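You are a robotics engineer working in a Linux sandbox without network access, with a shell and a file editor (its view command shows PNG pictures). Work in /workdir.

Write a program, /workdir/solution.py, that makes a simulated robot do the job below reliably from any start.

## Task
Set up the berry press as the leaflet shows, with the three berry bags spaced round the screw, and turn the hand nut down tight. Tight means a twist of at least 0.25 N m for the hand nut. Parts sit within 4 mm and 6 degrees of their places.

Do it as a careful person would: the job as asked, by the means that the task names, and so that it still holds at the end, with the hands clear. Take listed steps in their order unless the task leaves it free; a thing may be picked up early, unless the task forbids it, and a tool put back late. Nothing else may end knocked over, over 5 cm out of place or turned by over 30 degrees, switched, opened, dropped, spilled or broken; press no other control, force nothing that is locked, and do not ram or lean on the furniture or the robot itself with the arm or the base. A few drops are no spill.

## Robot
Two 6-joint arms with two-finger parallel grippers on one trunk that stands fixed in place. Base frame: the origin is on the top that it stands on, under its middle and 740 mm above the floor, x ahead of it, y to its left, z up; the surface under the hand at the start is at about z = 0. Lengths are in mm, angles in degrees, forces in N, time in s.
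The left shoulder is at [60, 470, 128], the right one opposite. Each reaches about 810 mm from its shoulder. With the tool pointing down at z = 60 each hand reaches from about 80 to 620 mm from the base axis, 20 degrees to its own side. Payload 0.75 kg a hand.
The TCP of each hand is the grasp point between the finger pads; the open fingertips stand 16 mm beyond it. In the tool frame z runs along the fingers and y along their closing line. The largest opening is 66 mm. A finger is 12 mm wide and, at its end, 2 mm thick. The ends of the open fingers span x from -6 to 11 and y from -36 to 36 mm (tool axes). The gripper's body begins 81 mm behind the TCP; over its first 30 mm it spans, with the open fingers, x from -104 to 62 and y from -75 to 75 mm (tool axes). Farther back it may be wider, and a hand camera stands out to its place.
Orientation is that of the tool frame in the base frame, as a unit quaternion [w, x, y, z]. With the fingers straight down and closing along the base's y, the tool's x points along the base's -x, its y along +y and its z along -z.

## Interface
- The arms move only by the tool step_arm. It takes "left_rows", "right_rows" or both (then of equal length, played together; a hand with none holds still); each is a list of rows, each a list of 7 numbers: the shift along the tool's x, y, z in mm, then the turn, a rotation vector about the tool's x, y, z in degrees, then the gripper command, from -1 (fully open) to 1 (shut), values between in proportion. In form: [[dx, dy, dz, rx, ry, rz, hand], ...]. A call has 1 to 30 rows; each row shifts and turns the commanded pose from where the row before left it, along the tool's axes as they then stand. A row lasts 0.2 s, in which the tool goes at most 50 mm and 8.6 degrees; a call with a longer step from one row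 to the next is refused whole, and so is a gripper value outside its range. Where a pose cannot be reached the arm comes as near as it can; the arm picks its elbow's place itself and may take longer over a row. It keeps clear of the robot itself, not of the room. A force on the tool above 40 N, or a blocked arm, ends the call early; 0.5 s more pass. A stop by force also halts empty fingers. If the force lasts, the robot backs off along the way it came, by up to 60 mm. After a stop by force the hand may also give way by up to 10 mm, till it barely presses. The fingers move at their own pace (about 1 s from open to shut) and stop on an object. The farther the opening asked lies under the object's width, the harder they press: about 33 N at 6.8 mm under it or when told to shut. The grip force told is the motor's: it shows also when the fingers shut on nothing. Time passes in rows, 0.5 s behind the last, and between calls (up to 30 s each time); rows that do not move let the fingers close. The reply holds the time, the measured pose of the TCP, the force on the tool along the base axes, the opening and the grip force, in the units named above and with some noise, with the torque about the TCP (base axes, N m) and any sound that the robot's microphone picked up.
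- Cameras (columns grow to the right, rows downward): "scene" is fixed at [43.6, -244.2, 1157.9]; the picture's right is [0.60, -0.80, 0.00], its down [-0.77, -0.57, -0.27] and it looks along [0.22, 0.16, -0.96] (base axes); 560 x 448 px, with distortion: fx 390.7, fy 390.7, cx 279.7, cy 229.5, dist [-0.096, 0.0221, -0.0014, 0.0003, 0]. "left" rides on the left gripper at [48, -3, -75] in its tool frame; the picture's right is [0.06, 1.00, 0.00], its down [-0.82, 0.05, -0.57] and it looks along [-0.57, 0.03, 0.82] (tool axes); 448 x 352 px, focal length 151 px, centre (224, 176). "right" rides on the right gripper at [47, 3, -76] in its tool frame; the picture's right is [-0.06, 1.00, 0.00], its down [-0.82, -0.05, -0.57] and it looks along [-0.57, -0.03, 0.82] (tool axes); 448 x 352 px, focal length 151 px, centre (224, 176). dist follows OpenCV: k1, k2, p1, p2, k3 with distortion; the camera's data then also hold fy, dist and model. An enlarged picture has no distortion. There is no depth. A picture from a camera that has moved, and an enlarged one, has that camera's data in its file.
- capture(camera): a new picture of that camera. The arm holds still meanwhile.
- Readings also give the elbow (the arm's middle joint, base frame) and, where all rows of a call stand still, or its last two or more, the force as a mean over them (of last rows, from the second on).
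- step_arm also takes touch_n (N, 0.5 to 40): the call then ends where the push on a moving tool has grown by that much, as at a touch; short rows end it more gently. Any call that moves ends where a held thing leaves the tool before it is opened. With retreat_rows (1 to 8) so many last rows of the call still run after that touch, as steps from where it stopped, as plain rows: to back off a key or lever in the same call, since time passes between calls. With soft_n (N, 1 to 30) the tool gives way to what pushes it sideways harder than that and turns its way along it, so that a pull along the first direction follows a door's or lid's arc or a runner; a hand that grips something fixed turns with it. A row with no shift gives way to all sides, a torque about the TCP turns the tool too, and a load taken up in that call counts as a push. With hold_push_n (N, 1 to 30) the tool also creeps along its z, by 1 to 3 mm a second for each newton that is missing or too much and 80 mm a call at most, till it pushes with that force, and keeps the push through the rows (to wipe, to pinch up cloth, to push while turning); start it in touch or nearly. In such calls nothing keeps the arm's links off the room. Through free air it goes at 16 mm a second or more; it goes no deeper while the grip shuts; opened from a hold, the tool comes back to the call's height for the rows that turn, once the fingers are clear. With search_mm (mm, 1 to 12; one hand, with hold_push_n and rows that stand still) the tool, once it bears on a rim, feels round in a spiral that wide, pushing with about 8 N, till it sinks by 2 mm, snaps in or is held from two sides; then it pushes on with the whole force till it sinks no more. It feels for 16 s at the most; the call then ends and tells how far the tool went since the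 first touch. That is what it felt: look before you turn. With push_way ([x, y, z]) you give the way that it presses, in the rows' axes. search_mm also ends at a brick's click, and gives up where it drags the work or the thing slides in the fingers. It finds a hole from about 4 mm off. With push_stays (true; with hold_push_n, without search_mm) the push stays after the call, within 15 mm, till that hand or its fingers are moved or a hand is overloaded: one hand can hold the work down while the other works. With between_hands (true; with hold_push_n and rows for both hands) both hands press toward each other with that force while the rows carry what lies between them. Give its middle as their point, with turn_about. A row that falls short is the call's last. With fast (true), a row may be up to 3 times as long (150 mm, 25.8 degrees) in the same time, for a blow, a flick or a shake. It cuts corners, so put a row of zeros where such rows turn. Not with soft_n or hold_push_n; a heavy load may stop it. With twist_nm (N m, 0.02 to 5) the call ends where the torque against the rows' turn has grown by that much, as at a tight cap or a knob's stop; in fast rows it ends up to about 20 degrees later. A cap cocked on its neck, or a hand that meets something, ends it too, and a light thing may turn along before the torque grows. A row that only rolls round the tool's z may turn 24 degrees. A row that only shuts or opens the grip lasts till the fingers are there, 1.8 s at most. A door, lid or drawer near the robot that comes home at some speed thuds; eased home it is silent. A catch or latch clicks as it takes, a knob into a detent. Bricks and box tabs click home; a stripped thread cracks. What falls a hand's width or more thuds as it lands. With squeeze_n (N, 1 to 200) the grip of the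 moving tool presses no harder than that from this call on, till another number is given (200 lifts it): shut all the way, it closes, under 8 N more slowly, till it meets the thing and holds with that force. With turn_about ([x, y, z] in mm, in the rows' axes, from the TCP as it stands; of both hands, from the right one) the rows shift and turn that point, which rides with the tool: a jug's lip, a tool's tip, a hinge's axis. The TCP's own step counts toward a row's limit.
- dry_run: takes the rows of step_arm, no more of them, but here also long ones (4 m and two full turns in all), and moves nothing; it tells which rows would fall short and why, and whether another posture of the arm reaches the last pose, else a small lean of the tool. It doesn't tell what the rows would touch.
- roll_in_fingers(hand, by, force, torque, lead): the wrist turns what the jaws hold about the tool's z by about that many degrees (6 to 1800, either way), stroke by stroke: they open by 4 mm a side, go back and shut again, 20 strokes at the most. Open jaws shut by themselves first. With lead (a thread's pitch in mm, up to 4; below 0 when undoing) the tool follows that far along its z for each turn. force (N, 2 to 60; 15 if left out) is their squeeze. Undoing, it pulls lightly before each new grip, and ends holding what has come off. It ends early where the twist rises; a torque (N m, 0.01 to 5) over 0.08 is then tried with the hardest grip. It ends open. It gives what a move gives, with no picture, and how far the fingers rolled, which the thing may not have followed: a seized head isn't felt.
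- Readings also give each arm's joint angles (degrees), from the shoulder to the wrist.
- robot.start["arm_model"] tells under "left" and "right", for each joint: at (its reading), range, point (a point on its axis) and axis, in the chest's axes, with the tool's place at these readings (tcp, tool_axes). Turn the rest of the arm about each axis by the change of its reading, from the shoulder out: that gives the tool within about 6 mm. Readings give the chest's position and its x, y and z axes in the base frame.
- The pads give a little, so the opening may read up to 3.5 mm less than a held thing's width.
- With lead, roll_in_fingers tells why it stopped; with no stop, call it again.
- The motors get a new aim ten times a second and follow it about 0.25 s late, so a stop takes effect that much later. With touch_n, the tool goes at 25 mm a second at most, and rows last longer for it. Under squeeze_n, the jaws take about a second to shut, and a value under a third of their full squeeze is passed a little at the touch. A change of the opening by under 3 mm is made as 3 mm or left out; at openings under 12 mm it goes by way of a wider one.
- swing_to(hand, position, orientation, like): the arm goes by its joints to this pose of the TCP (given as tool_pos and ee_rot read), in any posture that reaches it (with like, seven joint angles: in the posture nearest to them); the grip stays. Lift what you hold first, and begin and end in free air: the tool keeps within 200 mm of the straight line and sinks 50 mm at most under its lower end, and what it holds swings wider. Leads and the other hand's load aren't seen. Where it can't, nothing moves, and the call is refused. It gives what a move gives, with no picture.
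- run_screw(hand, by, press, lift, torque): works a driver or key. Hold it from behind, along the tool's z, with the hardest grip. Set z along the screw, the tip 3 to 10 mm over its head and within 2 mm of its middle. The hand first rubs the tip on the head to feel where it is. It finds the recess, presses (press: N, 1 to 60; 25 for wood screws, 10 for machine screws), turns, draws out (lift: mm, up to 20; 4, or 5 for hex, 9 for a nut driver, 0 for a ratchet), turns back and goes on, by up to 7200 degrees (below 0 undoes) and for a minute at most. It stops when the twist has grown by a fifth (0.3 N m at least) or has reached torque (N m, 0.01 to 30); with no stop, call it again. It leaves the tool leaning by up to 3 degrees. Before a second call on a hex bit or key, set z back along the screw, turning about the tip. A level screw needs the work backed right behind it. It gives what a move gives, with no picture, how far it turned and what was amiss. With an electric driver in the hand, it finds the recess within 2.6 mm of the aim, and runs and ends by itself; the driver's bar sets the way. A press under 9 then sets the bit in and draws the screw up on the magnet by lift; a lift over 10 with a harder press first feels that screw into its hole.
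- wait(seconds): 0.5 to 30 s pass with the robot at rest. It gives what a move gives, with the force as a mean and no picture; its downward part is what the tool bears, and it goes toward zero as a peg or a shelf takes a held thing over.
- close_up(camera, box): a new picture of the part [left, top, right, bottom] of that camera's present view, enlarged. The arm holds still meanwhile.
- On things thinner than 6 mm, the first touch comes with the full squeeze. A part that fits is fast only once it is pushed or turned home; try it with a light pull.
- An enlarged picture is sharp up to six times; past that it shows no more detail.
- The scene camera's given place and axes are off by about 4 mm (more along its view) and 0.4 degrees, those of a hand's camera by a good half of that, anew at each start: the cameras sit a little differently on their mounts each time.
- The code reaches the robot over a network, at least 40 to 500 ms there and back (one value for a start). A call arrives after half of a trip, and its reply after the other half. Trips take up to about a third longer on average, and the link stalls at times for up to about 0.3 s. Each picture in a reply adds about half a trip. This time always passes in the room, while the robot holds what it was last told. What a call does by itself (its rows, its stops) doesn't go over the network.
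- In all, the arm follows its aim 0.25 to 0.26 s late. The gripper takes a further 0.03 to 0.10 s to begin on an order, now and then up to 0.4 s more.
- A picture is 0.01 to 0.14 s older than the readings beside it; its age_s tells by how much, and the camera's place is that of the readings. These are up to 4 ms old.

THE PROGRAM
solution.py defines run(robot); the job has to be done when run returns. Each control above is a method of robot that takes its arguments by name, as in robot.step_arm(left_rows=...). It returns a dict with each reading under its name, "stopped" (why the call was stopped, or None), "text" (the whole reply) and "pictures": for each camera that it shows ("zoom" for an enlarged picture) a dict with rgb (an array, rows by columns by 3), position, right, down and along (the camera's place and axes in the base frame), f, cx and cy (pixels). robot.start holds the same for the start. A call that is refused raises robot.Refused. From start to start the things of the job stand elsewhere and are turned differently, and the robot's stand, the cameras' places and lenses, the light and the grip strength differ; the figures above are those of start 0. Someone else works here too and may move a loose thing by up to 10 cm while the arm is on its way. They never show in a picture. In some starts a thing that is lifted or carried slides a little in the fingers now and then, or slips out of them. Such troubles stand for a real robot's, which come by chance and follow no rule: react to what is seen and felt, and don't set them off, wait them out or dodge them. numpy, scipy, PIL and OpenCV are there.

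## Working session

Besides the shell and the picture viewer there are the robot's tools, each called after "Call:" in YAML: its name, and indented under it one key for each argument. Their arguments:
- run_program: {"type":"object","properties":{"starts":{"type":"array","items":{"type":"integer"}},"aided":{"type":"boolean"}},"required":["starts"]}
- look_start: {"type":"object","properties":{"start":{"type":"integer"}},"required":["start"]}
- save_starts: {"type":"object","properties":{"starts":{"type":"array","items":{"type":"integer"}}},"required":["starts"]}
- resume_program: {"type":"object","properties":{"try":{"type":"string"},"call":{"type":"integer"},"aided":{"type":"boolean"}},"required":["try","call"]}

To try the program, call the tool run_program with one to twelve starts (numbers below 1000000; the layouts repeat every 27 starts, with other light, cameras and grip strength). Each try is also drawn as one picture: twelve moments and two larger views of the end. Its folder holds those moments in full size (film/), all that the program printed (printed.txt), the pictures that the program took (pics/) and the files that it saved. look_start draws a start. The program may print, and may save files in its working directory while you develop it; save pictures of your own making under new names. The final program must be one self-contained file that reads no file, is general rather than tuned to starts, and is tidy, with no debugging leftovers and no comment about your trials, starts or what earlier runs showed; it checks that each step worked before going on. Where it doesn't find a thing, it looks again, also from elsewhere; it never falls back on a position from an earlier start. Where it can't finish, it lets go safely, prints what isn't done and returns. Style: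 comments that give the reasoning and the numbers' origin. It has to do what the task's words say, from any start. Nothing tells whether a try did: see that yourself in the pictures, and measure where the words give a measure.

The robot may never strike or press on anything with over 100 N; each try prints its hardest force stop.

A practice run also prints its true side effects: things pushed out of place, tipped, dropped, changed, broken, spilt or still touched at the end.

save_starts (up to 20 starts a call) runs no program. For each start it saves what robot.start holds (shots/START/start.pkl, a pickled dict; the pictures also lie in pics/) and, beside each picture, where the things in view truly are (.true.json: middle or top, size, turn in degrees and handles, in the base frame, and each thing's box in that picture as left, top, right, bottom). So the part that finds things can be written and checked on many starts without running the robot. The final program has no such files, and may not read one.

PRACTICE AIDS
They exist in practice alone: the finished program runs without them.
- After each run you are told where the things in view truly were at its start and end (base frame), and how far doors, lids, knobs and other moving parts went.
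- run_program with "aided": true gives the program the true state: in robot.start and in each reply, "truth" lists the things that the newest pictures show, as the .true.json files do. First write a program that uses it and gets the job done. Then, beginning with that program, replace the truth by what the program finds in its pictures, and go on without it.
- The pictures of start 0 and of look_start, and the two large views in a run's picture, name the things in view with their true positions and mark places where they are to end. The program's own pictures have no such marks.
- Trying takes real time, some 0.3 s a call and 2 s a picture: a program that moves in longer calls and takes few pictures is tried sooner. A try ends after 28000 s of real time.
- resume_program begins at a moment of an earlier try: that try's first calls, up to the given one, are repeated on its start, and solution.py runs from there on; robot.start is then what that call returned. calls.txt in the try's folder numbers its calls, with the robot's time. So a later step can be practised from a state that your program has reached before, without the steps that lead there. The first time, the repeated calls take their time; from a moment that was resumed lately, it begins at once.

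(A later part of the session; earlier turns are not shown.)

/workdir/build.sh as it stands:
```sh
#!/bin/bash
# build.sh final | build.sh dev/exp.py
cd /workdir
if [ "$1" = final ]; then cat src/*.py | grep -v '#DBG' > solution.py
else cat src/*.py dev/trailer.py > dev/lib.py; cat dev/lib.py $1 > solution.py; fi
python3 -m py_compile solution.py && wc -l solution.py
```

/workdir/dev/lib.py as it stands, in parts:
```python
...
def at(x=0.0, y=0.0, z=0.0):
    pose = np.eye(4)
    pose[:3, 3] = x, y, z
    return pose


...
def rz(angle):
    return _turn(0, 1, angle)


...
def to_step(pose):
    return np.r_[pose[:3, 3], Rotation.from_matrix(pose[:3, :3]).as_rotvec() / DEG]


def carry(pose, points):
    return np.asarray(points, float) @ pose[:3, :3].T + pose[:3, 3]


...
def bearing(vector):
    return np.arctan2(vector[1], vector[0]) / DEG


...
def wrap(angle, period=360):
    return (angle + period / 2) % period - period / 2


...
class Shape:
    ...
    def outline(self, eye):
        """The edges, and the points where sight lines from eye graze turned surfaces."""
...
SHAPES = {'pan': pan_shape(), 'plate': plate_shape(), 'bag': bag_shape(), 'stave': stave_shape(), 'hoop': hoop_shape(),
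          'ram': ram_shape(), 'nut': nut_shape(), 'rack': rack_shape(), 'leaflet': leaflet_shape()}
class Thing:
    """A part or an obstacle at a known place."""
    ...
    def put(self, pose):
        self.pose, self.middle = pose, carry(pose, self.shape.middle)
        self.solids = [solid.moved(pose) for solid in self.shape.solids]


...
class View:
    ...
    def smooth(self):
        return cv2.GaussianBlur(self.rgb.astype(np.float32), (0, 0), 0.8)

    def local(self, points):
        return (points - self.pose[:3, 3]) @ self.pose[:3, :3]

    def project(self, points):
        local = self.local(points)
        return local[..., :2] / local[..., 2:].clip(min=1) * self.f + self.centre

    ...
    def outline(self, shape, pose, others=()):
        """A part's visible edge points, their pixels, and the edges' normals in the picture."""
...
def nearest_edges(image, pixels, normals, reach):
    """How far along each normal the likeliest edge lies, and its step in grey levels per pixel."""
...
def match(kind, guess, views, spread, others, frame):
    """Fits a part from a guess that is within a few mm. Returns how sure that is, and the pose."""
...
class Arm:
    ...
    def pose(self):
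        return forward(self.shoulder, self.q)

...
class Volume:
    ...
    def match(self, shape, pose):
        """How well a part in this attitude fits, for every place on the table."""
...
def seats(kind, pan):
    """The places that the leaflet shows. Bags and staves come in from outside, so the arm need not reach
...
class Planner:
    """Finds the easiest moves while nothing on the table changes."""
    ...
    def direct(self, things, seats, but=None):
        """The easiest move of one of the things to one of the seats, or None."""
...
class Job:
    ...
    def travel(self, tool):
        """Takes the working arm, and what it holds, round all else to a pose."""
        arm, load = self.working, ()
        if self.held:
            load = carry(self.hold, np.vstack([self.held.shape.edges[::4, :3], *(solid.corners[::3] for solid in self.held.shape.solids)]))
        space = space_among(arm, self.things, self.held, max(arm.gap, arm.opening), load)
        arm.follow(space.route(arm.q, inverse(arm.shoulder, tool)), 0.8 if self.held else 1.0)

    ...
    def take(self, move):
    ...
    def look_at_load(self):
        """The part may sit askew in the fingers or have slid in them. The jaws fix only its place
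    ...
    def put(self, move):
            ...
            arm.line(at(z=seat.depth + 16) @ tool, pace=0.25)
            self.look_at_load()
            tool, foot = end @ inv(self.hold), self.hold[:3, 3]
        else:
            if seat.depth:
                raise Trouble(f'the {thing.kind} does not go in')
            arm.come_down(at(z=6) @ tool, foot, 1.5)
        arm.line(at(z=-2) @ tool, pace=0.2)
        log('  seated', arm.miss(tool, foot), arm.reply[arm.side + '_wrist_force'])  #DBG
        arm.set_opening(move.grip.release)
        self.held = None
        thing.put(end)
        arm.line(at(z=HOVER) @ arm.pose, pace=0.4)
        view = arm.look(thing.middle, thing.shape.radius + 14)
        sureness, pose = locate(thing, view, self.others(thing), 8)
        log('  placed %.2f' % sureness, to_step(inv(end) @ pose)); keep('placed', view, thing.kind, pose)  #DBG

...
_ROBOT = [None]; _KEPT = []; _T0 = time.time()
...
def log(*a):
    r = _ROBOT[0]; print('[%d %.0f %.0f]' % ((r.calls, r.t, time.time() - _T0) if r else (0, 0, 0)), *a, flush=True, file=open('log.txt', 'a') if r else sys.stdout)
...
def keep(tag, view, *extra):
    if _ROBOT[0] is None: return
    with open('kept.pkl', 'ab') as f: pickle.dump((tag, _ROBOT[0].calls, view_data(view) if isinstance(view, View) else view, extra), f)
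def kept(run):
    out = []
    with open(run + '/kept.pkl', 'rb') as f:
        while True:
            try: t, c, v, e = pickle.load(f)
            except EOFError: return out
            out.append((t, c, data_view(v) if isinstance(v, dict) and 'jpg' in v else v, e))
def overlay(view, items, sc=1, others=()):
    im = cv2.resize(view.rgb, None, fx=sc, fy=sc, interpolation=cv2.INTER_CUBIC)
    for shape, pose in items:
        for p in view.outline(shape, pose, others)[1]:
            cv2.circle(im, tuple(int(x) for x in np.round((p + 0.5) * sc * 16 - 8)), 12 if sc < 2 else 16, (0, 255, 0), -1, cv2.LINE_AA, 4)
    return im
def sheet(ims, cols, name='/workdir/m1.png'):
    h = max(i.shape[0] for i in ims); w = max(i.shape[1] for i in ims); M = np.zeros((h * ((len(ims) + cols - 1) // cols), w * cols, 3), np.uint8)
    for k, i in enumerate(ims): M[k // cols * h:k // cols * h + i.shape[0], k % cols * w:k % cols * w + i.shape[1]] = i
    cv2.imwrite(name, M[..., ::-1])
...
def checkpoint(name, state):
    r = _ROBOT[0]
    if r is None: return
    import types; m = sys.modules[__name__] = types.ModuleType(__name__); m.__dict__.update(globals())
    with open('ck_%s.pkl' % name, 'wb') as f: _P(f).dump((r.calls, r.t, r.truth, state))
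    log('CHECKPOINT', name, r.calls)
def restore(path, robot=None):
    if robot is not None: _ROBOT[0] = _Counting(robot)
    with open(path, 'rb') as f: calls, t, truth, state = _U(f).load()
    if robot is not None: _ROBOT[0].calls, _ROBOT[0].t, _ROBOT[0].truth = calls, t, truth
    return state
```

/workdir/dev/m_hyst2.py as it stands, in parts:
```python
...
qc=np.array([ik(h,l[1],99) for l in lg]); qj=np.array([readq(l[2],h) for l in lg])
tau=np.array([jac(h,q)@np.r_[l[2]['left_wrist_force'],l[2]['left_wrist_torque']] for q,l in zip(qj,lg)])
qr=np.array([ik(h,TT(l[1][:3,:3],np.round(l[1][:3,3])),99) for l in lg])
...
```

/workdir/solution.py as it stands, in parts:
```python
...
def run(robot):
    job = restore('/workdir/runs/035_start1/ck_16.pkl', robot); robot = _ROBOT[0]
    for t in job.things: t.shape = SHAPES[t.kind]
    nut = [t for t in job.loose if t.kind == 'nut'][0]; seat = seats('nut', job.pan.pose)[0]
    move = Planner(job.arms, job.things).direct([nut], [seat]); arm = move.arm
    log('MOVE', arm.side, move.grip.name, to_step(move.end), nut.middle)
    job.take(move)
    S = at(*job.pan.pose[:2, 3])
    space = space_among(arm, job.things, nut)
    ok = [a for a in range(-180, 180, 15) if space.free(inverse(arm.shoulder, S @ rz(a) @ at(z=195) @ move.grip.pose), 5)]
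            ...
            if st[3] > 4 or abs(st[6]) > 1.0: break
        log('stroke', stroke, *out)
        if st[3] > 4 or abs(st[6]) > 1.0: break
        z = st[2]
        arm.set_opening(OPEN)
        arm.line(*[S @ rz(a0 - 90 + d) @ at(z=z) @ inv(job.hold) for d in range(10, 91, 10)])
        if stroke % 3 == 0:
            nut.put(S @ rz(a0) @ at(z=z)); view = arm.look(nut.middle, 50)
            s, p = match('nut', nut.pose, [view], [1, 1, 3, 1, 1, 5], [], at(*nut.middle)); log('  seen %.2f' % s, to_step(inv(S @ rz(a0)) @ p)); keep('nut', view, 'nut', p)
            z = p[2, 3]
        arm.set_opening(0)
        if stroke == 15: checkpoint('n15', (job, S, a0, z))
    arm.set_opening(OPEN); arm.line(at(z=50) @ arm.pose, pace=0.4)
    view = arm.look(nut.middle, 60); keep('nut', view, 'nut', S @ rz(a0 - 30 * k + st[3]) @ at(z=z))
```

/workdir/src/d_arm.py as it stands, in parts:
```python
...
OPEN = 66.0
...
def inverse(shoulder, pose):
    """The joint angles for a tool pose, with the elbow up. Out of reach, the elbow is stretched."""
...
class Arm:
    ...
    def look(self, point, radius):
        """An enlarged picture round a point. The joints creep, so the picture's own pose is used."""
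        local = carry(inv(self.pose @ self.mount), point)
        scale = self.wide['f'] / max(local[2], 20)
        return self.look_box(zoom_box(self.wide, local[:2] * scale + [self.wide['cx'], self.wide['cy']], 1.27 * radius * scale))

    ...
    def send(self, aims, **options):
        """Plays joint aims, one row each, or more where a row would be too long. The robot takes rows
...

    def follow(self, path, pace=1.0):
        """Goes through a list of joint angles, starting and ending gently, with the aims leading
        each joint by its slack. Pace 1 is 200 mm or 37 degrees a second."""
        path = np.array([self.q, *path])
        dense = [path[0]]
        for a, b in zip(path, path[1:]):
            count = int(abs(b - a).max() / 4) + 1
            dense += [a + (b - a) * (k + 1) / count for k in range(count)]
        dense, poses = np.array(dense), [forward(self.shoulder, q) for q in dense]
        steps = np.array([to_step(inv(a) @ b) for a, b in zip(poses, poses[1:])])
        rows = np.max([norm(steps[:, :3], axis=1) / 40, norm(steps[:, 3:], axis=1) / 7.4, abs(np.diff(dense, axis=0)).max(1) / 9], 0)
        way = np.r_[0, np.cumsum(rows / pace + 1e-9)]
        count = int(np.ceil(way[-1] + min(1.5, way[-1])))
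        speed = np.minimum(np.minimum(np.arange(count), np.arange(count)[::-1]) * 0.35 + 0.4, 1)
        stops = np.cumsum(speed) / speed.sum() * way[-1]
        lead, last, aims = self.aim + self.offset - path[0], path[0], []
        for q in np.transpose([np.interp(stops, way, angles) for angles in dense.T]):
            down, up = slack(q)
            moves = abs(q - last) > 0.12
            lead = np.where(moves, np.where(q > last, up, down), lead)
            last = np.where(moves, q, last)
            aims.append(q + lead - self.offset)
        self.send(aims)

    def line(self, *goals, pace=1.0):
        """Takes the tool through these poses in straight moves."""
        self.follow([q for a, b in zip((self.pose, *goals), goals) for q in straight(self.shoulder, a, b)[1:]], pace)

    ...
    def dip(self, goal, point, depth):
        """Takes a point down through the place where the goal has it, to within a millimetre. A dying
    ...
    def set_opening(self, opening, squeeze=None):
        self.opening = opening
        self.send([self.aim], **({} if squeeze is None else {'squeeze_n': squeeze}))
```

View /workdir/m1.png

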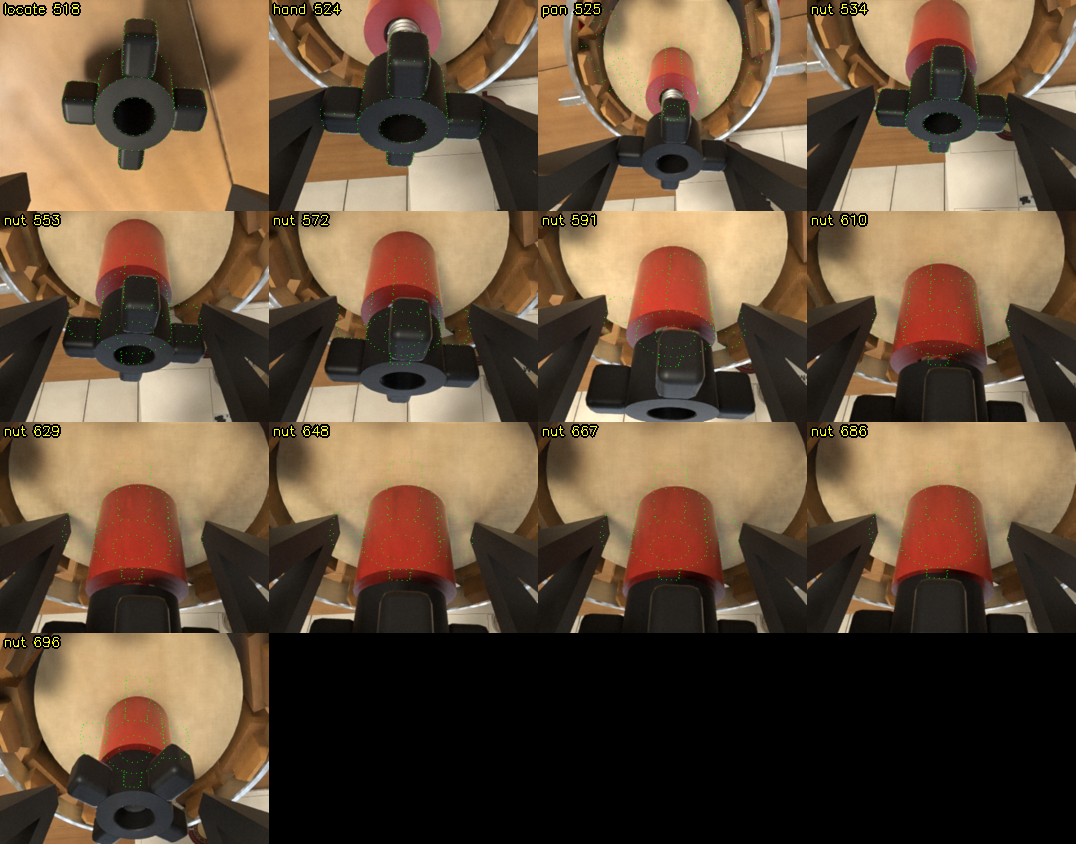

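```bash
cd /workdir/dev; cat > t7.py <<'EOF'
from lib import *
job=restore('../runs/035_start1/ck_16.pkl')
S=at(*job.pan.pose[:2,3])
ims=[]
for t,c,v,e in kept('../runs/036_start1'):
    if t!='nut': continue
    a=bearing(e[1][:,0])
    r=[match('nut',S@rz(a+d)@at(z=z),[v],[0.5,0.5,2,.3,.3,5],[],S@at(z=z+12)) for z in range(148,170,3) for d in ((0,) if c<690 else (0,15,30,45,60,75))]
    s,p=max(r,key=lambda x:x[0])
    s2,p2=max((match('ram',S@at(z=z),[v],[1,1,2,.5,.5,5],Thing('nut',p).solids,S@at(z=z+30)) for z in (94,98)),key=lambda x:x[0])
    print(c,'%.2f'%s,to_step(inv(S)@p),'%.2f'%s2,to_step(inv(S)@p2))
EOF
python3 t7.py; cat ../runs/036_start1/printed.txt | tail -5
```

```text
534 0.93 [ -0.18   0.23 166.58   0.01  -0.01 -13.75] 0.85 [-0.04 -0.8  98.85 -0.07 -0.05 -1.7 ]
553 0.93 [ -0.22   0.32 165.14   0.06  -0.17 -14.08] 0.88 [-0.21 -0.67 99.04 -0.1  -0.08 -0.01]
572 0.89 [ -0.31   0.52 163.9   -0.    -0.19 -14.5 ] 0.91 [-0.22 -0.5  99.16 -0.09 -0.06 -0.01]
591 0.82 [ -0.65   0.3  162.61  -0.11  -0.04 -15.47] 0.93 [-0.17 -0.82 99.15 -0.02 -0.05 -0.01]
610 0.93 [  0.06   0.24 160.46  -0.09  -0.02 -14.87] 0.92 [-0.13 -0.72 99.06 -0.01 -0.02 -0.  ]
629 0.91 [  0.21   0.09 159.    -0.11   0.02 -15.06] 0.93 [ 0.06  1.1  99.25 -0.08 -0.03 -0.11]
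648 0.91 [  0.33   0.24 157.25  -0.06  -0.02 -13.63] 0.93 [ 0.39  1.31 98.95 -0.07 -0.04 -1.62]
667 0.88 [  0.05   0.03 156.04  -0.17  -0.01 -13.92] 0.93 [ 0.49  0.94 99.08 -0.   -0.01  0.08]
686 0.89 [  0.17   0.02 154.67  -0.03  -0.05 -11.94] 0.93 [ 0.48  0.94 99.   -0.02 -0.03 -1.01]
696 0.83 [ -0.1    0.31 155.02   0.07  -0.15 -46.48] 0.88 [ 0.5   1.04 98.85 -0.01 -0.14  2.05]
```

```bash
cd /workdir
cat > dev/x_nut.py <<'EOF'


def run(robot):
    job = restore('/workdir/runs/035_start1/ck_16.pkl', robot); robot = _ROBOT[0]
    for t in job.things: t.shape = SHAPES[t.kind]
    nut = [t for t in job.loose if t.kind == 'nut'][0]; seat = seats('nut', job.pan.pose)[0]
    move = Planner(job.arms, job.things).direct([nut], [seat]); arm = move.arm
    job.take(move)
    S = at(*job.pan.pose[:2, 3])
    mid = bearing(S[:3, 3] - arm.shoulder[:3, 3]); a0 = mid + 45
    job.travel(S @ rz(a0) @ at(z=195) @ inv(job.hold)); job.look_at_load()
    foot = job.hold[:3, 3]
    def state(a):
        p = inv(S) @ arm.pose @ job.hold
        return np.r_[p[:3, 3], wrap(bearing(p[:, 0]) - a), arm.gap, arm.reply[arm.side + '_wrist_torque'][2], arm.reply[arm.side + '_wrist_force'][2]]
    arm.dip(S @ rz(a0) @ at(z=170) @ inv(job.hold), foot, 6)
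    log('on', state(a0), list(arm.reply))
    z = 165.5; a = a0
    for stroke in range(30):
        if z < 155.7: break
        path = [q for d in np.arange(10, 91, 10) for q in [inverse(arm.shoulder, S @ rz(a + (a0 - 90 - a) * d / 90) @ at(z=z - 0.5 * d / 90) @ inv(job.hold))]]
        arm.follow(path, twist_nm=0.3)
        st = state(a0 - 90); z = z - 0.5 if stroke else 166.6
        arm.set_opening(OPEN); job.hold = inv(move.grip.pose)
        arm.line(*[S @ rz(a0 - 90 + d) @ at(z=z) @ inv(job.hold) for d in range(10, 91, 10)])
        back = state(a0)
        nut.put(S @ rz(a0) @ at(z=z)); view = arm.look(nut.middle, 50)
        s, p = match('nut', nut.pose, [view], [0.5, 0.5, 2, .3, .3, 5], [], at(*nut.middle)); keep('nut', view, 'nut', p)
        z = p[2, 3]; a = a0 + wrap(bearing(p[:, 0]) - a0, 90)
        log('stroke', stroke, st, back[:4], 'seen %.2f' % s, to_step(inv(S @ rz(a0)) @ p)[[0, 1, 2, 5]])
        arm.set_opening(0)
    checkpoint('n', (job, S, a0, z))
EOF
python3 - <<'EOF'
s=open('src/d_arm.py').read()
s=s.replace("def follow(self, path, pace=1.0):","def follow(self, path, pace=1.0, **options):").replace("""            aims.append(q + lead - self.offset)
        self.send(aims)""","""            aims.append(q + lead - self.offset)
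        self.send(aims, **options)""")
open('src/d_arm.py','w').write(s)
EOF
./build.sh dev/x_nut.py
```

```text
1571 solution.py
```

Call:
resume_program:
  try: "035_start1"
  call: 515
  aided: true

```text
start 1: the program ran to its end; ended at 1018 s after 134 calls; force stops 0; side effects: bp nut is still touched; picture: runs/037_start1/film.png
truly, at the start (base frame, mm): press pan middle [339.0, 1.0, 85.0], turned -90.0 degrees; drain plate middle [453.0, -380.0, 10.0], turned -4.0 degrees; berry bag middle [462.0, 475.0, 25.0], turned 123.0 degrees; berry bag middle [258.0, 254.0, 25.0], turned -110.0 degrees; berry bag middle [73.0, 215.0, 25.0], turned -111.0 degrees; stave middle [376.0, 441.0, 54.0], turned 160.0 degrees; stave middle [168.0, 190.0, 54.0], turned -101.0 degrees; stave middle [489.0, 361.0, 54.0], turned -84.0 degrees; stave middle [166.0, 142.0, 54.0], turned -2.0 degrees; stave middle [140.0, 84.0, 54.0], turned -53.0 degrees; stave middle [239.0, 472.0, 54.0], turned -155.0 degrees; stave middle [136.0, 257.0, 54.0], turned 125.0 degrees; stave middle [469.0, 270.0, 54.0], turned 30.0 degrees; stave middle [249.0, 182.0, 54.0], turned 44.0 degrees; stave middle [69.0, 161.0, 54.0], turned -74.0 degrees; hoop middle [187.0, -246.0, 8.0], turned -137.0 degrees
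truly, at the end (base frame, mm): press pan middle [339.0, 1.0, 85.0], turned -90.0 degrees; drain plate middle [349.0, 1.0, 56.0], turned 10.0 degrees; berry bag middle [313.0, 0.0, 74.0], turned -49.0 degrees; stave middle [296.0, -39.0, 84.0], turned 37.0 degrees; stave middle [370.0, 65.0, 84.0], turned -107.0 degrees; stave middle [329.0, -62.0, 84.0], turned -108.0 degrees; stave middle [404.0, -38.0, 84.0], turned -36.0 degrees; stave middle [370.0, -62.0, 84.0], turned -72.0 degrees; stave middle [295.0, 40.0, 84.0], turned -36.0 degrees; stave middle [329.0, 64.0, 84.0], turned -72.0 degrees; stave middle [416.0, 1.0, 84.0], turned 0.0 degrees; stave middle [283.0, 0.0, 84.0], turned 0.0 degrees; stave middle [404.0, 41.0, 84.0], turned 36.0 degrees; hoop middle [350.0, 0.0, 128.0], turned 88.0 degrees; ram middle [350.0, 0.0, 127.0], turned -15.0 degrees; hand nut middle [349.0, 1.0, 167.0], turned -15.0 degrees
```

```bash
cd /workdir; cat runs/037_start1/log.txt | sed 's/  */ /g; s/\[ /[/g'
```

```text
[518 749 8] located 0.89 [-0.49 -0.14 -0.25 0.09 -0.02 0.28]
[520 752 9] miss [-0.27 -0.59 -1.43]
[521 754 11] gap 57.6 24.8 [-0.85 -0.49 -2.62]
[524 761 19] in hand 0.89 [0.78 -0.06 -2.21 -0.02 0.12 -0.02]
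[526 764 24] miss [-0.83 1.48 5.16]
[527 767 26] miss [-0.88 0.01 8.14]
[528 769 28] miss [-0.2 0.34 7.64]
[529 770 31] on [0.13 0.02 167.44 0.01 57.6 0. 3.1 ] ['stopped', 'text', 'time_s', 'left_tool_pos', 'left_ee_rot', 'left_wrist_force', 'left_wrist_torque', 'left_finger_gap', 'left_finger_force', 'left_joint angles', 'left_elbow', 'right_tool_pos', 'right_ee_rot', 'right_wrist_force', 'right_wrist_torque', 'right_finger_gap', 'right_finger_force', 'right_joint angles', 'right_elbow', "left joints allow a turn about the tool's z of", 'chest position', 'chest axes', 'truth', 'pictures']
[533 779 47] stroke 0 [0.66 0.26 167.25 0.35 57.6 0.12 -1.2 ] [-0.33 0.32 163.36 0.08] seen 0.93 [-0.16 0.21 166.73 0.23]
[538 790 64] stroke 1 [0.47 1.11 163.04 -0.06 57.6 0.11 -0.3 ] [-1.02 0.93 163.06 -0.26] seen 0.92 [-0.06 0.27 166.07 -0.18]
[543 799 79] stroke 2 [0.53 1.2 161.95 0.05 57.6 0.12 -4.6 ] [-0.77 0.37 161.77 -0.01] seen 0.94 [-0.06 0.25 165.76 -0.03]
[548 809 98] stroke 3 [0.4 0.97 161.54 0.08 57.6 0.07 -3.1 ] [-0.66 0.11 161.97 -0.14] seen 0.93 [-0.21 0.36 165.3 -0.46]
[553 820 120] stroke 4 [0.39 1.16 161.35 -0.58 57.6 0.13 0.5 ] [-0.37 0.61 161.57 -0.15] seen 0.94 [-0.14 0.39 164.73 -0.91]
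[558 830 141] stroke 5 [0.55 1.05 161.25 -0.4 57.6 0.12 0.5 ] [-0.32 0.47 160.97 -0.13] seen 0.91 [-0.15 0.41 164.16 -1.4 ]
[563 840 160] stroke 6 [0.38 1.06 160.24 0.07 57.6 0.12 -6.8 ] [-0.65 0.67 160.1 0.03] seen 0.93 [-0.22 0.23 163.74 -0.73]
[568 850 184] stroke 7 [0.28 0.58 159.93 -0.18 57.6 0.14 0. ] [-0.98 0.91 160.04 -0.2 ] seen 0.93 [-0.03 0.25 163.43 -0.8 ]
[573 861 208] stroke 8 [0.59 1.78 159.86 -0.26 57.4 0.1 -0.3 ] [-0.52 0.75 160.25 -0.07] seen 0.93 [-0.06 0.13 162.87 -0.97]
[578 871 236] stroke 9 [0.58 1. 159.63 0.11 57.4 0.12 0.3 ] [-0.81 0.41 159.17 -0.16] seen 0.90 [-0.07 0.24 162.35 -0.87]
[583 881 259] stroke 10 [0.6 1.25 158.54 -0.41 57.6 0.11 -5.1 ] [-0.27 0.65 158.46 -0.29] seen 0.92 [-0.18 0.24 161.93 -1.04]
[588 890 280] stroke 11 [0.66 1.19 158.25 -0.36 57.6 0.15 -5.1 ] [-1.15 0.56 157.68 -0.14] seen 0.92 [-0.06 0.2 161.35 -1.23]
[593 900 301] stroke 12 [0.5 1.53 157.56 -0.26 57.6 0.12 -4.9 ] [-1.2 0.79 157.47 -0.16] seen 0.92 [-0.13 0.48 160.89 -1.47]
[598 910 326] stroke 13 [0.55 1.49 157.25 -0.36 57.6 0.14 -0.2 ] [-0.95 0.8 156.99 -0.01] seen 0.93 [-0.06 0.3 160.35 -1.58]
[603 921 355] stroke 14 [0.41 1.34 156.76 -0.13 57.6 0.1 0. ] [-0.5 1.08 156.2 -0.01] seen 0.93 [-0.08 0.41 159.87 -1.43]
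[608 931 380] stroke 15 [0.45 0.81 155.67 -0.45 57.6 0.12 -3.6 ] [-0.8 0.93 156.19 -0.03] seen 0.93 [-0.13 0.23 159.38 -1.76]
[613 942 407] stroke 16 [0.8 2.25 156.06 -0.01 57.6 0.11 -4.9 ] [-0.46 0.8 155.37 -0.17] seen 0.91 [-0.16 0.35 158.76 -0.59]
[618 953 431] stroke 17 [0.57 0.99 155.04 -0.1 57.6 0.12 -0.1 ] [-1.03 0.61 154.7 -0.04] seen 0.91 [-0.12 0.05 158.24 -0.6 ]
[623 964 457] stroke 18 [0.64 1.63 154.25 -0.36 57.6 0.13 0.2 ] [-0.99 0.53 154.39 -0.15] seen 0.92 [-0.18 0.06 157.87 -1.12]
[628 973 478] stroke 19 [0.75 1.71 154.06 -0.11 57.4 0.11 -5.5 ] [-1.06 0.94 153.66 -0.32] seen 0.91 [-0.26 0.17 157.34 -0.78]
[633 984 499] stroke 20 [0.59 1.16 153.26 -0.26 57.6 0.07 -0.2 ] [-0.56 0.79 153.37 -0.29] seen 0.92 [-0.16 0.13 156.8 -0.94]
[638 994 521] stroke 21 [0.43 1.15 152.77 -0.29 57.6 0.11 -0.2 ] [-0.8 0.57 152.98 -0.18] seen 0.93 [-0.28 0.2 156.62 -1.2 ]
[643 1006 544] stroke 22 [0.59 1.27 152.56 -0.13 57.6 0.11 0.4 ] [-0.39 0.62 152.89 -0.04] seen 0.94 [-0.22 0.12 155.95 -0.93]
[648 1016 567] stroke 23 [0.59 1.37 152.06 -0.14 57.6 0.11 0.1 ] [-0.55 0.59 152.07 -0.3 ] seen 0.92 [-0.19 0.06 155.46 -1.11]
[649 1018 572] CHECKPOINT n 649
```

```bash
cd /workdir; cat > dev/x_nut.py <<'EOF'


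def run(robot):
    job, S, a0, z = restore('/workdir/runs/037_start1/ck_n.pkl', robot); robot = _ROBOT[0]
    arm = job.working; nut = job.held
    def state(a):
        p = inv(S) @ arm.pose @ job.hold
        return np.r_[wrap(bearing(p[:, 0]) - a), arm.gap, arm.reply[arm.side + '_wrist_torque'][2]]
    done = False
    for stroke in range(3):
        for d in np.arange(1, 31) * 3:
            if stroke == 0 and d % 15: continue
            arm.line(S @ rz(a0 - d) @ at(z=z + 2) @ inv(job.hold), pace=0.4)
            st = state(a0 - d)
            view = arm.look(nut.middle, 50)
            s, p = match('nut', S @ rz(a0 - d) @ at(z=z), [view], [0.5, 0.5, 2, .3, .3, 5], [], at(*nut.middle))
            log(stroke, d, st, '%.2f' % s, to_step(inv(S @ rz(a0 - d)) @ p)[[2, 5]], [l for l in arm.reply['text'].split('\n') if 'ound' in l or 'eard' in l], [(t['name'], t['yaw']) for t in robot.truth if t['name'] in ('ram', 'hand nut', 'press pan')])
            if st[2] > 1.6 or st[1] > 60: done = True; break
        arm.set_opening(OPEN)
        if done: break
        arm.line(*[S @ rz(a0 - 90 + d) @ at(z=z + 2) @ inv(job.hold) for d in range(10, 91, 10)])
        arm.set_opening(0)
    arm.line(at(z=60) @ arm.pose, pace=0.4); arm.look(nut.middle, 130)
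EOF
./build.sh dev/x_nut.py
```

```text
1562 solution.py
```

Call:
resume_program:
  try: "037_start1"
  call: 649
  aided: true

```text
start 1: the program ran to its end; ended at 1080 s after 74 calls; force stops 0; side effects: none; picture: runs/038_start1/film.png
truly, at the start (base frame, mm): press pan middle [339.0, 1.0, 85.0], turned -90.0 degrees; drain plate middle [453.0, -380.0, 10.0], turned -4.0 degrees; berry bag middle [462.0, 475.0, 25.0], turned 123.0 degrees; berry bag middle [258.0, 254.0, 25.0], turned -110.0 degrees; berry bag middle [73.0, 215.0, 25.0], turned -111.0 degrees; stave middle [376.0, 441.0, 54.0], turned 160.0 degrees; stave middle [168.0, 190.0, 54.0], turned -101.0 degrees; stave middle [489.0, 361.0, 54.0], turned -84.0 degrees; stave middle [166.0, 142.0, 54.0], turned -2.0 degrees; stave middle [140.0, 84.0, 54.0], turned -53.0 degrees; stave middle [239.0, 472.0, 54.0], turned -155.0 degrees; stave middle [136.0, 257.0, 54.0], turned 125.0 degrees; stave middle [469.0, 270.0, 54.0], turned 30.0 degrees; stave middle [249.0, 182.0, 54.0], turned 44.0 degrees; stave middle [69.0, 161.0, 54.0], turned -74.0 degrees; hoop middle [187.0, -246.0, 8.0], turned -137.0 degrees
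truly, at the end (base frame, mm): press pan middle [339.0, 1.0, 85.0], turned -90.0 degrees; drain plate middle [349.0, 1.0, 56.0], turned 10.0 degrees; berry bag middle [367.0, 30.0, 74.0], turned 4.0 degrees; berry bag middle [313.0, 0.0, 74.0], turned -49.0 degrees; stave middle [296.0, -39.0, 84.0], turned 37.0 degrees; stave middle [370.0, 65.0, 84.0], turned -107.0 degrees; stave middle [329.0, -62.0, 84.0], turned -108.0 degrees; stave middle [404.0, -38.0, 84.0], turned -36.0 degrees; stave middle [370.0, -62.0, 84.0], turned -72.0 degrees; stave middle [295.0, 40.0, 84.0], turned -36.0 degrees; stave middle [329.0, 64.0, 84.0], turned -72.0 degrees; stave middle [416.0, 1.0, 84.0], turned 0.0 degrees; stave middle [283.0, 0.0, 84.0], turned 0.0 degrees; stave middle [403.0, 41.0, 84.0], turned 36.0 degrees; hoop middle [350.0, 0.0, 128.0], turned 88.0 degrees; ram middle [350.0, 0.0, 127.0], turned -14.0 degrees
```

```bash
cd /workdir; cat runs/038_start1/log.txt | sed 's/  */ /g; s/\[ /[/g; s/^\[[0-9 ]*\] //; s/press pan/pan/; s/hand nut/nut/'
```

```text
0 15 [0.02 57.6 0.12] 0.90 [155.79 -1.19] [] [('pan', -90.0), ('ram', -15.0), ('nut', -30.0)]
0 30 [0.02 57.6 0.09] 0.91 [155.8 -1.08] [] [('pan', -90.0), ('ram', -15.0), ('nut', -45.0)]
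0 45 [-0.14 57.6 0.05] 0.85 [155.46 -1.05] [] [('pan', -90.0), ('ram', -15.0), ('nut', -60.0)]
0 60 [-0.11 57.6 0.06] 0.84 [155.35 -0.89] [] [('pan', -90.0), ('ram', -15.0), ('nut', -75.0)]
0 75 [0.05 57.6 0.1 ] 0.83 [155.29 -0.57] [] [('pan', -90.0), ('ram', -15.0), ('nut', -89.0)]
0 90 [-0.49 57.6 0.18] 0.84 [155.17 -1.1 ] [] [('pan', -90.0), ('ram', -15.0), ('nut', -105.0)]
1 3 [0.22 57.6 0.22] 0.90 [154.9 -0.82] [] [('pan', -90.0), ('ram', -15.0), ('nut', -108.0)]
1 6 [0.31 57.4 0.25] 0.92 [155.09 -0.77] [] [('pan', -90.0), ('ram', -15.0), ('nut', -110.0)]
1 9 [0.55 57.4 0.32] 0.90 [155.26 -0.5 ] [] [('pan', -90.0), ('ram', -15.0), ('nut', -113.0)]
1 12 [0.51 57.6 0.4 ] 0.91 [155.17 -0.41] [] [('pan', -90.0), ('ram', -15.0), ('nut', -116.0)]
1 15 [1.27 57.6 0.49] 0.92 [155.01 0.46] [] [('pan', -90.0), ('ram', -15.0), ('nut', -118.0)]
1 18 [1.68 57.6 0.56] 0.90 [155.41 1.23] [] [('pan', -90.0), ('ram', -15.0), ('nut', -121.0)]
1 21 [1.78 57.6 0.61] 0.90 [155.19 1.74] [] [('pan', -90.0), ('ram', -15.0), ('nut', -123.0)]
1 24 [2.23 57.6 0.72] 0.89 [155.02 2.77] [] [('pan', -90.0), ('ram', -15.0), ('nut', -125.0)]
1 27 [3.19 57.6 0.84] 0.88 [155.24 4.09] [] [('pan', -90.0), ('ram', -15.0), ('nut', -126.0)]
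1 30 [2.96 57.6 0.92] 0.86 [155.33 4.95] [] [('pan', -90.0), ('ram', -15.0), ('nut', -129.0)]
1 33 [2.72 58. 0.81] 0.93 [155.05 7.39] [] [('pan', -90.0), ('ram', -15.0), ('nut', -129.0)]
1 36 [2.17 58.2 0.58] 0.93 [155.08 9.9 ] [] [('pan', -90.0), ('ram', -15.0), ('nut', -129.0)]
1 39 [1.79 58.4 0.45] 0.58 [154.78 1.23] [] [('pan', -90.0), ('ram', -15.0), ('nut', -129.0)]
1 42 [1.32 58.4 0.38] 0.54 [155.02 0.08] [] [('pan', -90.0), ('ram', -15.0), ('nut', -129.0)]
1 45 [1.17 58. 0.27] 0.56 [155.03 -4.49] [] [('pan', -90.0), ('ram', -15.0), ('nut', -130.0)]
1 48 [0.73 57.6 0.21] 0.53 [155.27 -1.82] [] [('pan', -90.0), ('ram', -15.0), ('nut', -130.0)]
1 51 [-0.74 43.2 -0.33] 0.48 [155.48 1.74] [] [('pan', -90.0), ('ram', -14.0), ('nut', -124.0)]
1 54 [0.94 43.2 0.4 ] 0.51 [154.92 -1.58] [] [('pan', -90.0), ('ram', -14.0), ('nut', -124.0)]
1 57 [0.05 41.6 -0.08] 0.52 [155.02 -2.38] [] [('pan', -90.0), ('ram', -14.0), ('nut', -124.0)]
1 60 [-0.07 39.4 -0.16] 0.53 [155.17 0.39] [] [('pan', -90.0), ('ram', -14.0), ('nut', -123.0)]
1 63 [-0.91 33.6 -0.37] 0.49 [154.89 1.37] [] [('pan', -90.0), ('ram', -14.0), ('nut', -123.0)]
1 66 [0.93 33.4 0.6 ] 0.50 [155.01 1.87] [] [('pan', -90.0), ('ram', -14.0), ('nut', -123.0)]
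1 69 [1.9 33.2 0.85] 0.43 [154.8 -2.5] [] [('pan', -90.0), ('ram', -14.0), ('nut', -126.0)]
1 72 [2.28 33.2 0.96] 0.48 [154.91 -1.78] [] [('pan', -90.0), ('ram', -14.0), ('nut', -128.0)]
1 75 [3.05 33.2 1.14] 0.46 [155.08 -1.35] [] [('pan', -90.0), ('ram', -14.0), ('nut', -130.0)]
1 78 [3.61 33.4 1.25] 0.52 [154.96 4.87] [] [('pan', -90.0), ('ram', -14.0), ('nut', -133.0)]
1 81 [3.85 33.4 1.5 ] 0.47 [155.19 -0.18] [] [('pan', -90.0), ('ram', -14.0), ('nut', -135.0)]
1 84 [4.88 33.4 1.63] 0.47 [155.11 -3.71] [] [('pan', -90.0), ('ram', -14.0), ('nut', -137.0)]
```

```bash
cd /workdir
cd dev; cat > t7.py <<'EOF'
from lib import *
ims=[]
for t,c,v,e in kept('../runs/035_start1'):
    if e[0]!='hoop': continue
    pts,px,nr=v.outline(SHAPES['hoop'],e[1])
    scale=v.f/np.median(v.local(pts)[:,2])
    off,sl=nearest_edges(v.smooth(),px,nr,2*scale)
    loc=carry(inv(e[1]),pts); r=norm(loc[:,:2],axis=1)
    sign=np.sign(((v.project(carry(e[1],loc*[1.01,1.01,1]))-px)*nr).sum(1))
    for rr,z in ((76.2,16),(72,16),(76.2,0),(72,0)):
        m=(abs(r-rr)<0.05)&(abs(loc[:,2]-z)<0.05)
        print(t,rr,z,(off*sign/scale)[m].round(1), sl[m].round())
    ims.append(overlay(v,[(SHAPES['hoop'],e[1])],2.4))
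sheet(ims[:1],1)
EOF
python3 t7.py | sed 's/  */ /g'
```

```text
locate 76.2 16 [ 0.1 0.1 0. -0. -0. -0.1 -0. 0. -0.1 0. -0.1 -0.2 -0.1 -0.1 -0. -0.2 -0.1 -0.1 -0.1 -0.1 0. -0. 0. -0. 0.1 0.1 0.1] [ 77. 39. 77. 53. 69. 66. 71. 70. 65. 61. 54. 47. 73. 84. 100. 109. 105. 83. 87. 75. 79. 71. 69. 70. 80. 83. 71.]
locate 72 16 [ 0.2 -0.6 -0.8 -0.8 -0.9 -0.9 -1. -1. 1.1 -0.9 -1. -0.9 -0.7 1. 1. 0.8 0.8 0.8 0.8 0.6 0.4 0.3 0.2 -0.2 -0. -0.3 -0. -0.2] [ 62. 55. 108. 80. 101. 113. 117. 110. 79. 59. 59. 66. 51. 87. 72. 109. 91. 87. 76. 56. 40. 36. 30. 53. 25. 80. 34. 45.]
locate 76.2 0 [ 0.3 -0.4 -0.8 -1.1 -1.2 -1.1 -0.9 -0.5 -0. 0.4] [ 91. 100. 111. 104. 86. 85. 74. 77. 71. 70.]
locate 72 0 [0.7 0.8 0.7 0.8 0.7 0.7 0.5 0.7 0.6 0.5 0.7 0.6 0.5 0.5 0.3 0.3 0.2 1.7 1.3 0.6 0.3 0.4 0.9 0.2] [21. 24. 26. 28. 28. 27. 32. 23. 21. 21. 17. 13. 16. 19. 17. 17. 19. 80. 94. 96. 29. 31. 59. 21.]
hand 76.2 16 [-0.2 -0.7 -0.6 -0.1 1.6 1.4 0.9 -1.3] [29. 28. 16. 13. 36. 63. 52. 46.]
hand 72 16 [-0. -1.6 -1.1 0.4 0.2 -0.8 0.5 0.5] [114. 39. 42. 29. 39. 49. 16. 15.]
hand 76.2 0 [ 0.1 1.1 -0.6 -0.2 1.3 0.3 0.7] [49. 51. 20. 30. 24. 36. 26.]
hand 72 0 [-0.1 0.1 0. -0.1] [32. 56. 44. 35.]
placed 76.2 16 [-0. 0.1 -0. -0.1 0. 0.1 -0.1 -0.1 -0.1 -0.1 -0.1 -0. 0. 0. 0.1 0. 0.2 -0.2 -0.1 -0.1 -0.1 -0.2 0.6 0. 0.1 0.1 -0.3 0. -0.1] [ 56. 69. 83. 95. 108. 117. 97. 136. 121. 116. 83. 75. 28. 95. 83. 77. 68. 40. 54. 41. 44. 35. 43. 34. 80. 69. 18. 23. 30.]
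placed 72 16 [-0.5 0.2 0.5 -0.7 -0.7 0.8 -1. 0.9 1.2 -0.8 -0.9 -0.7 -0.6 -0.5 1.6 1.4 -0.2 -0. 0. 1. 0.9 -0. 0.2 0.7 0.6 0.3 0.4 -0.2 -0. -0.2 -0.3] [110. 103. 123. 77. 66. 84. 74. 67. 82. 57. 50. 46. 37. 65. 91. 88. 56. 55. 46. 74. 70. 99. 73. 65. 60. 50. 45. 85. 47. 64. 98.]
placed 76.2 0 [ 0.6 0.1 1. -1.1 -0.3 -0. -0. 0.7 0.1 0.4] [63. 53. 64. 55. 32. 47. 35. 47. 49. 75.]
placed 72 0 [-1.7 0.9 -0.2 0.5 -0.8 0.9 1.1 -0.2 0.4 -0.2 -0.6 0.6 0.3 -0.7 2.1 -1.3 0.1 0.7 0.8 0. 0.4 -0.9 1.6] [ 5. 4. 23. 36. 1. 1. 3. 4. 3. 10. 9. 14. 16. 29. 74. 14. 31. 48. 72. 62. 67. 70. 40.]
```

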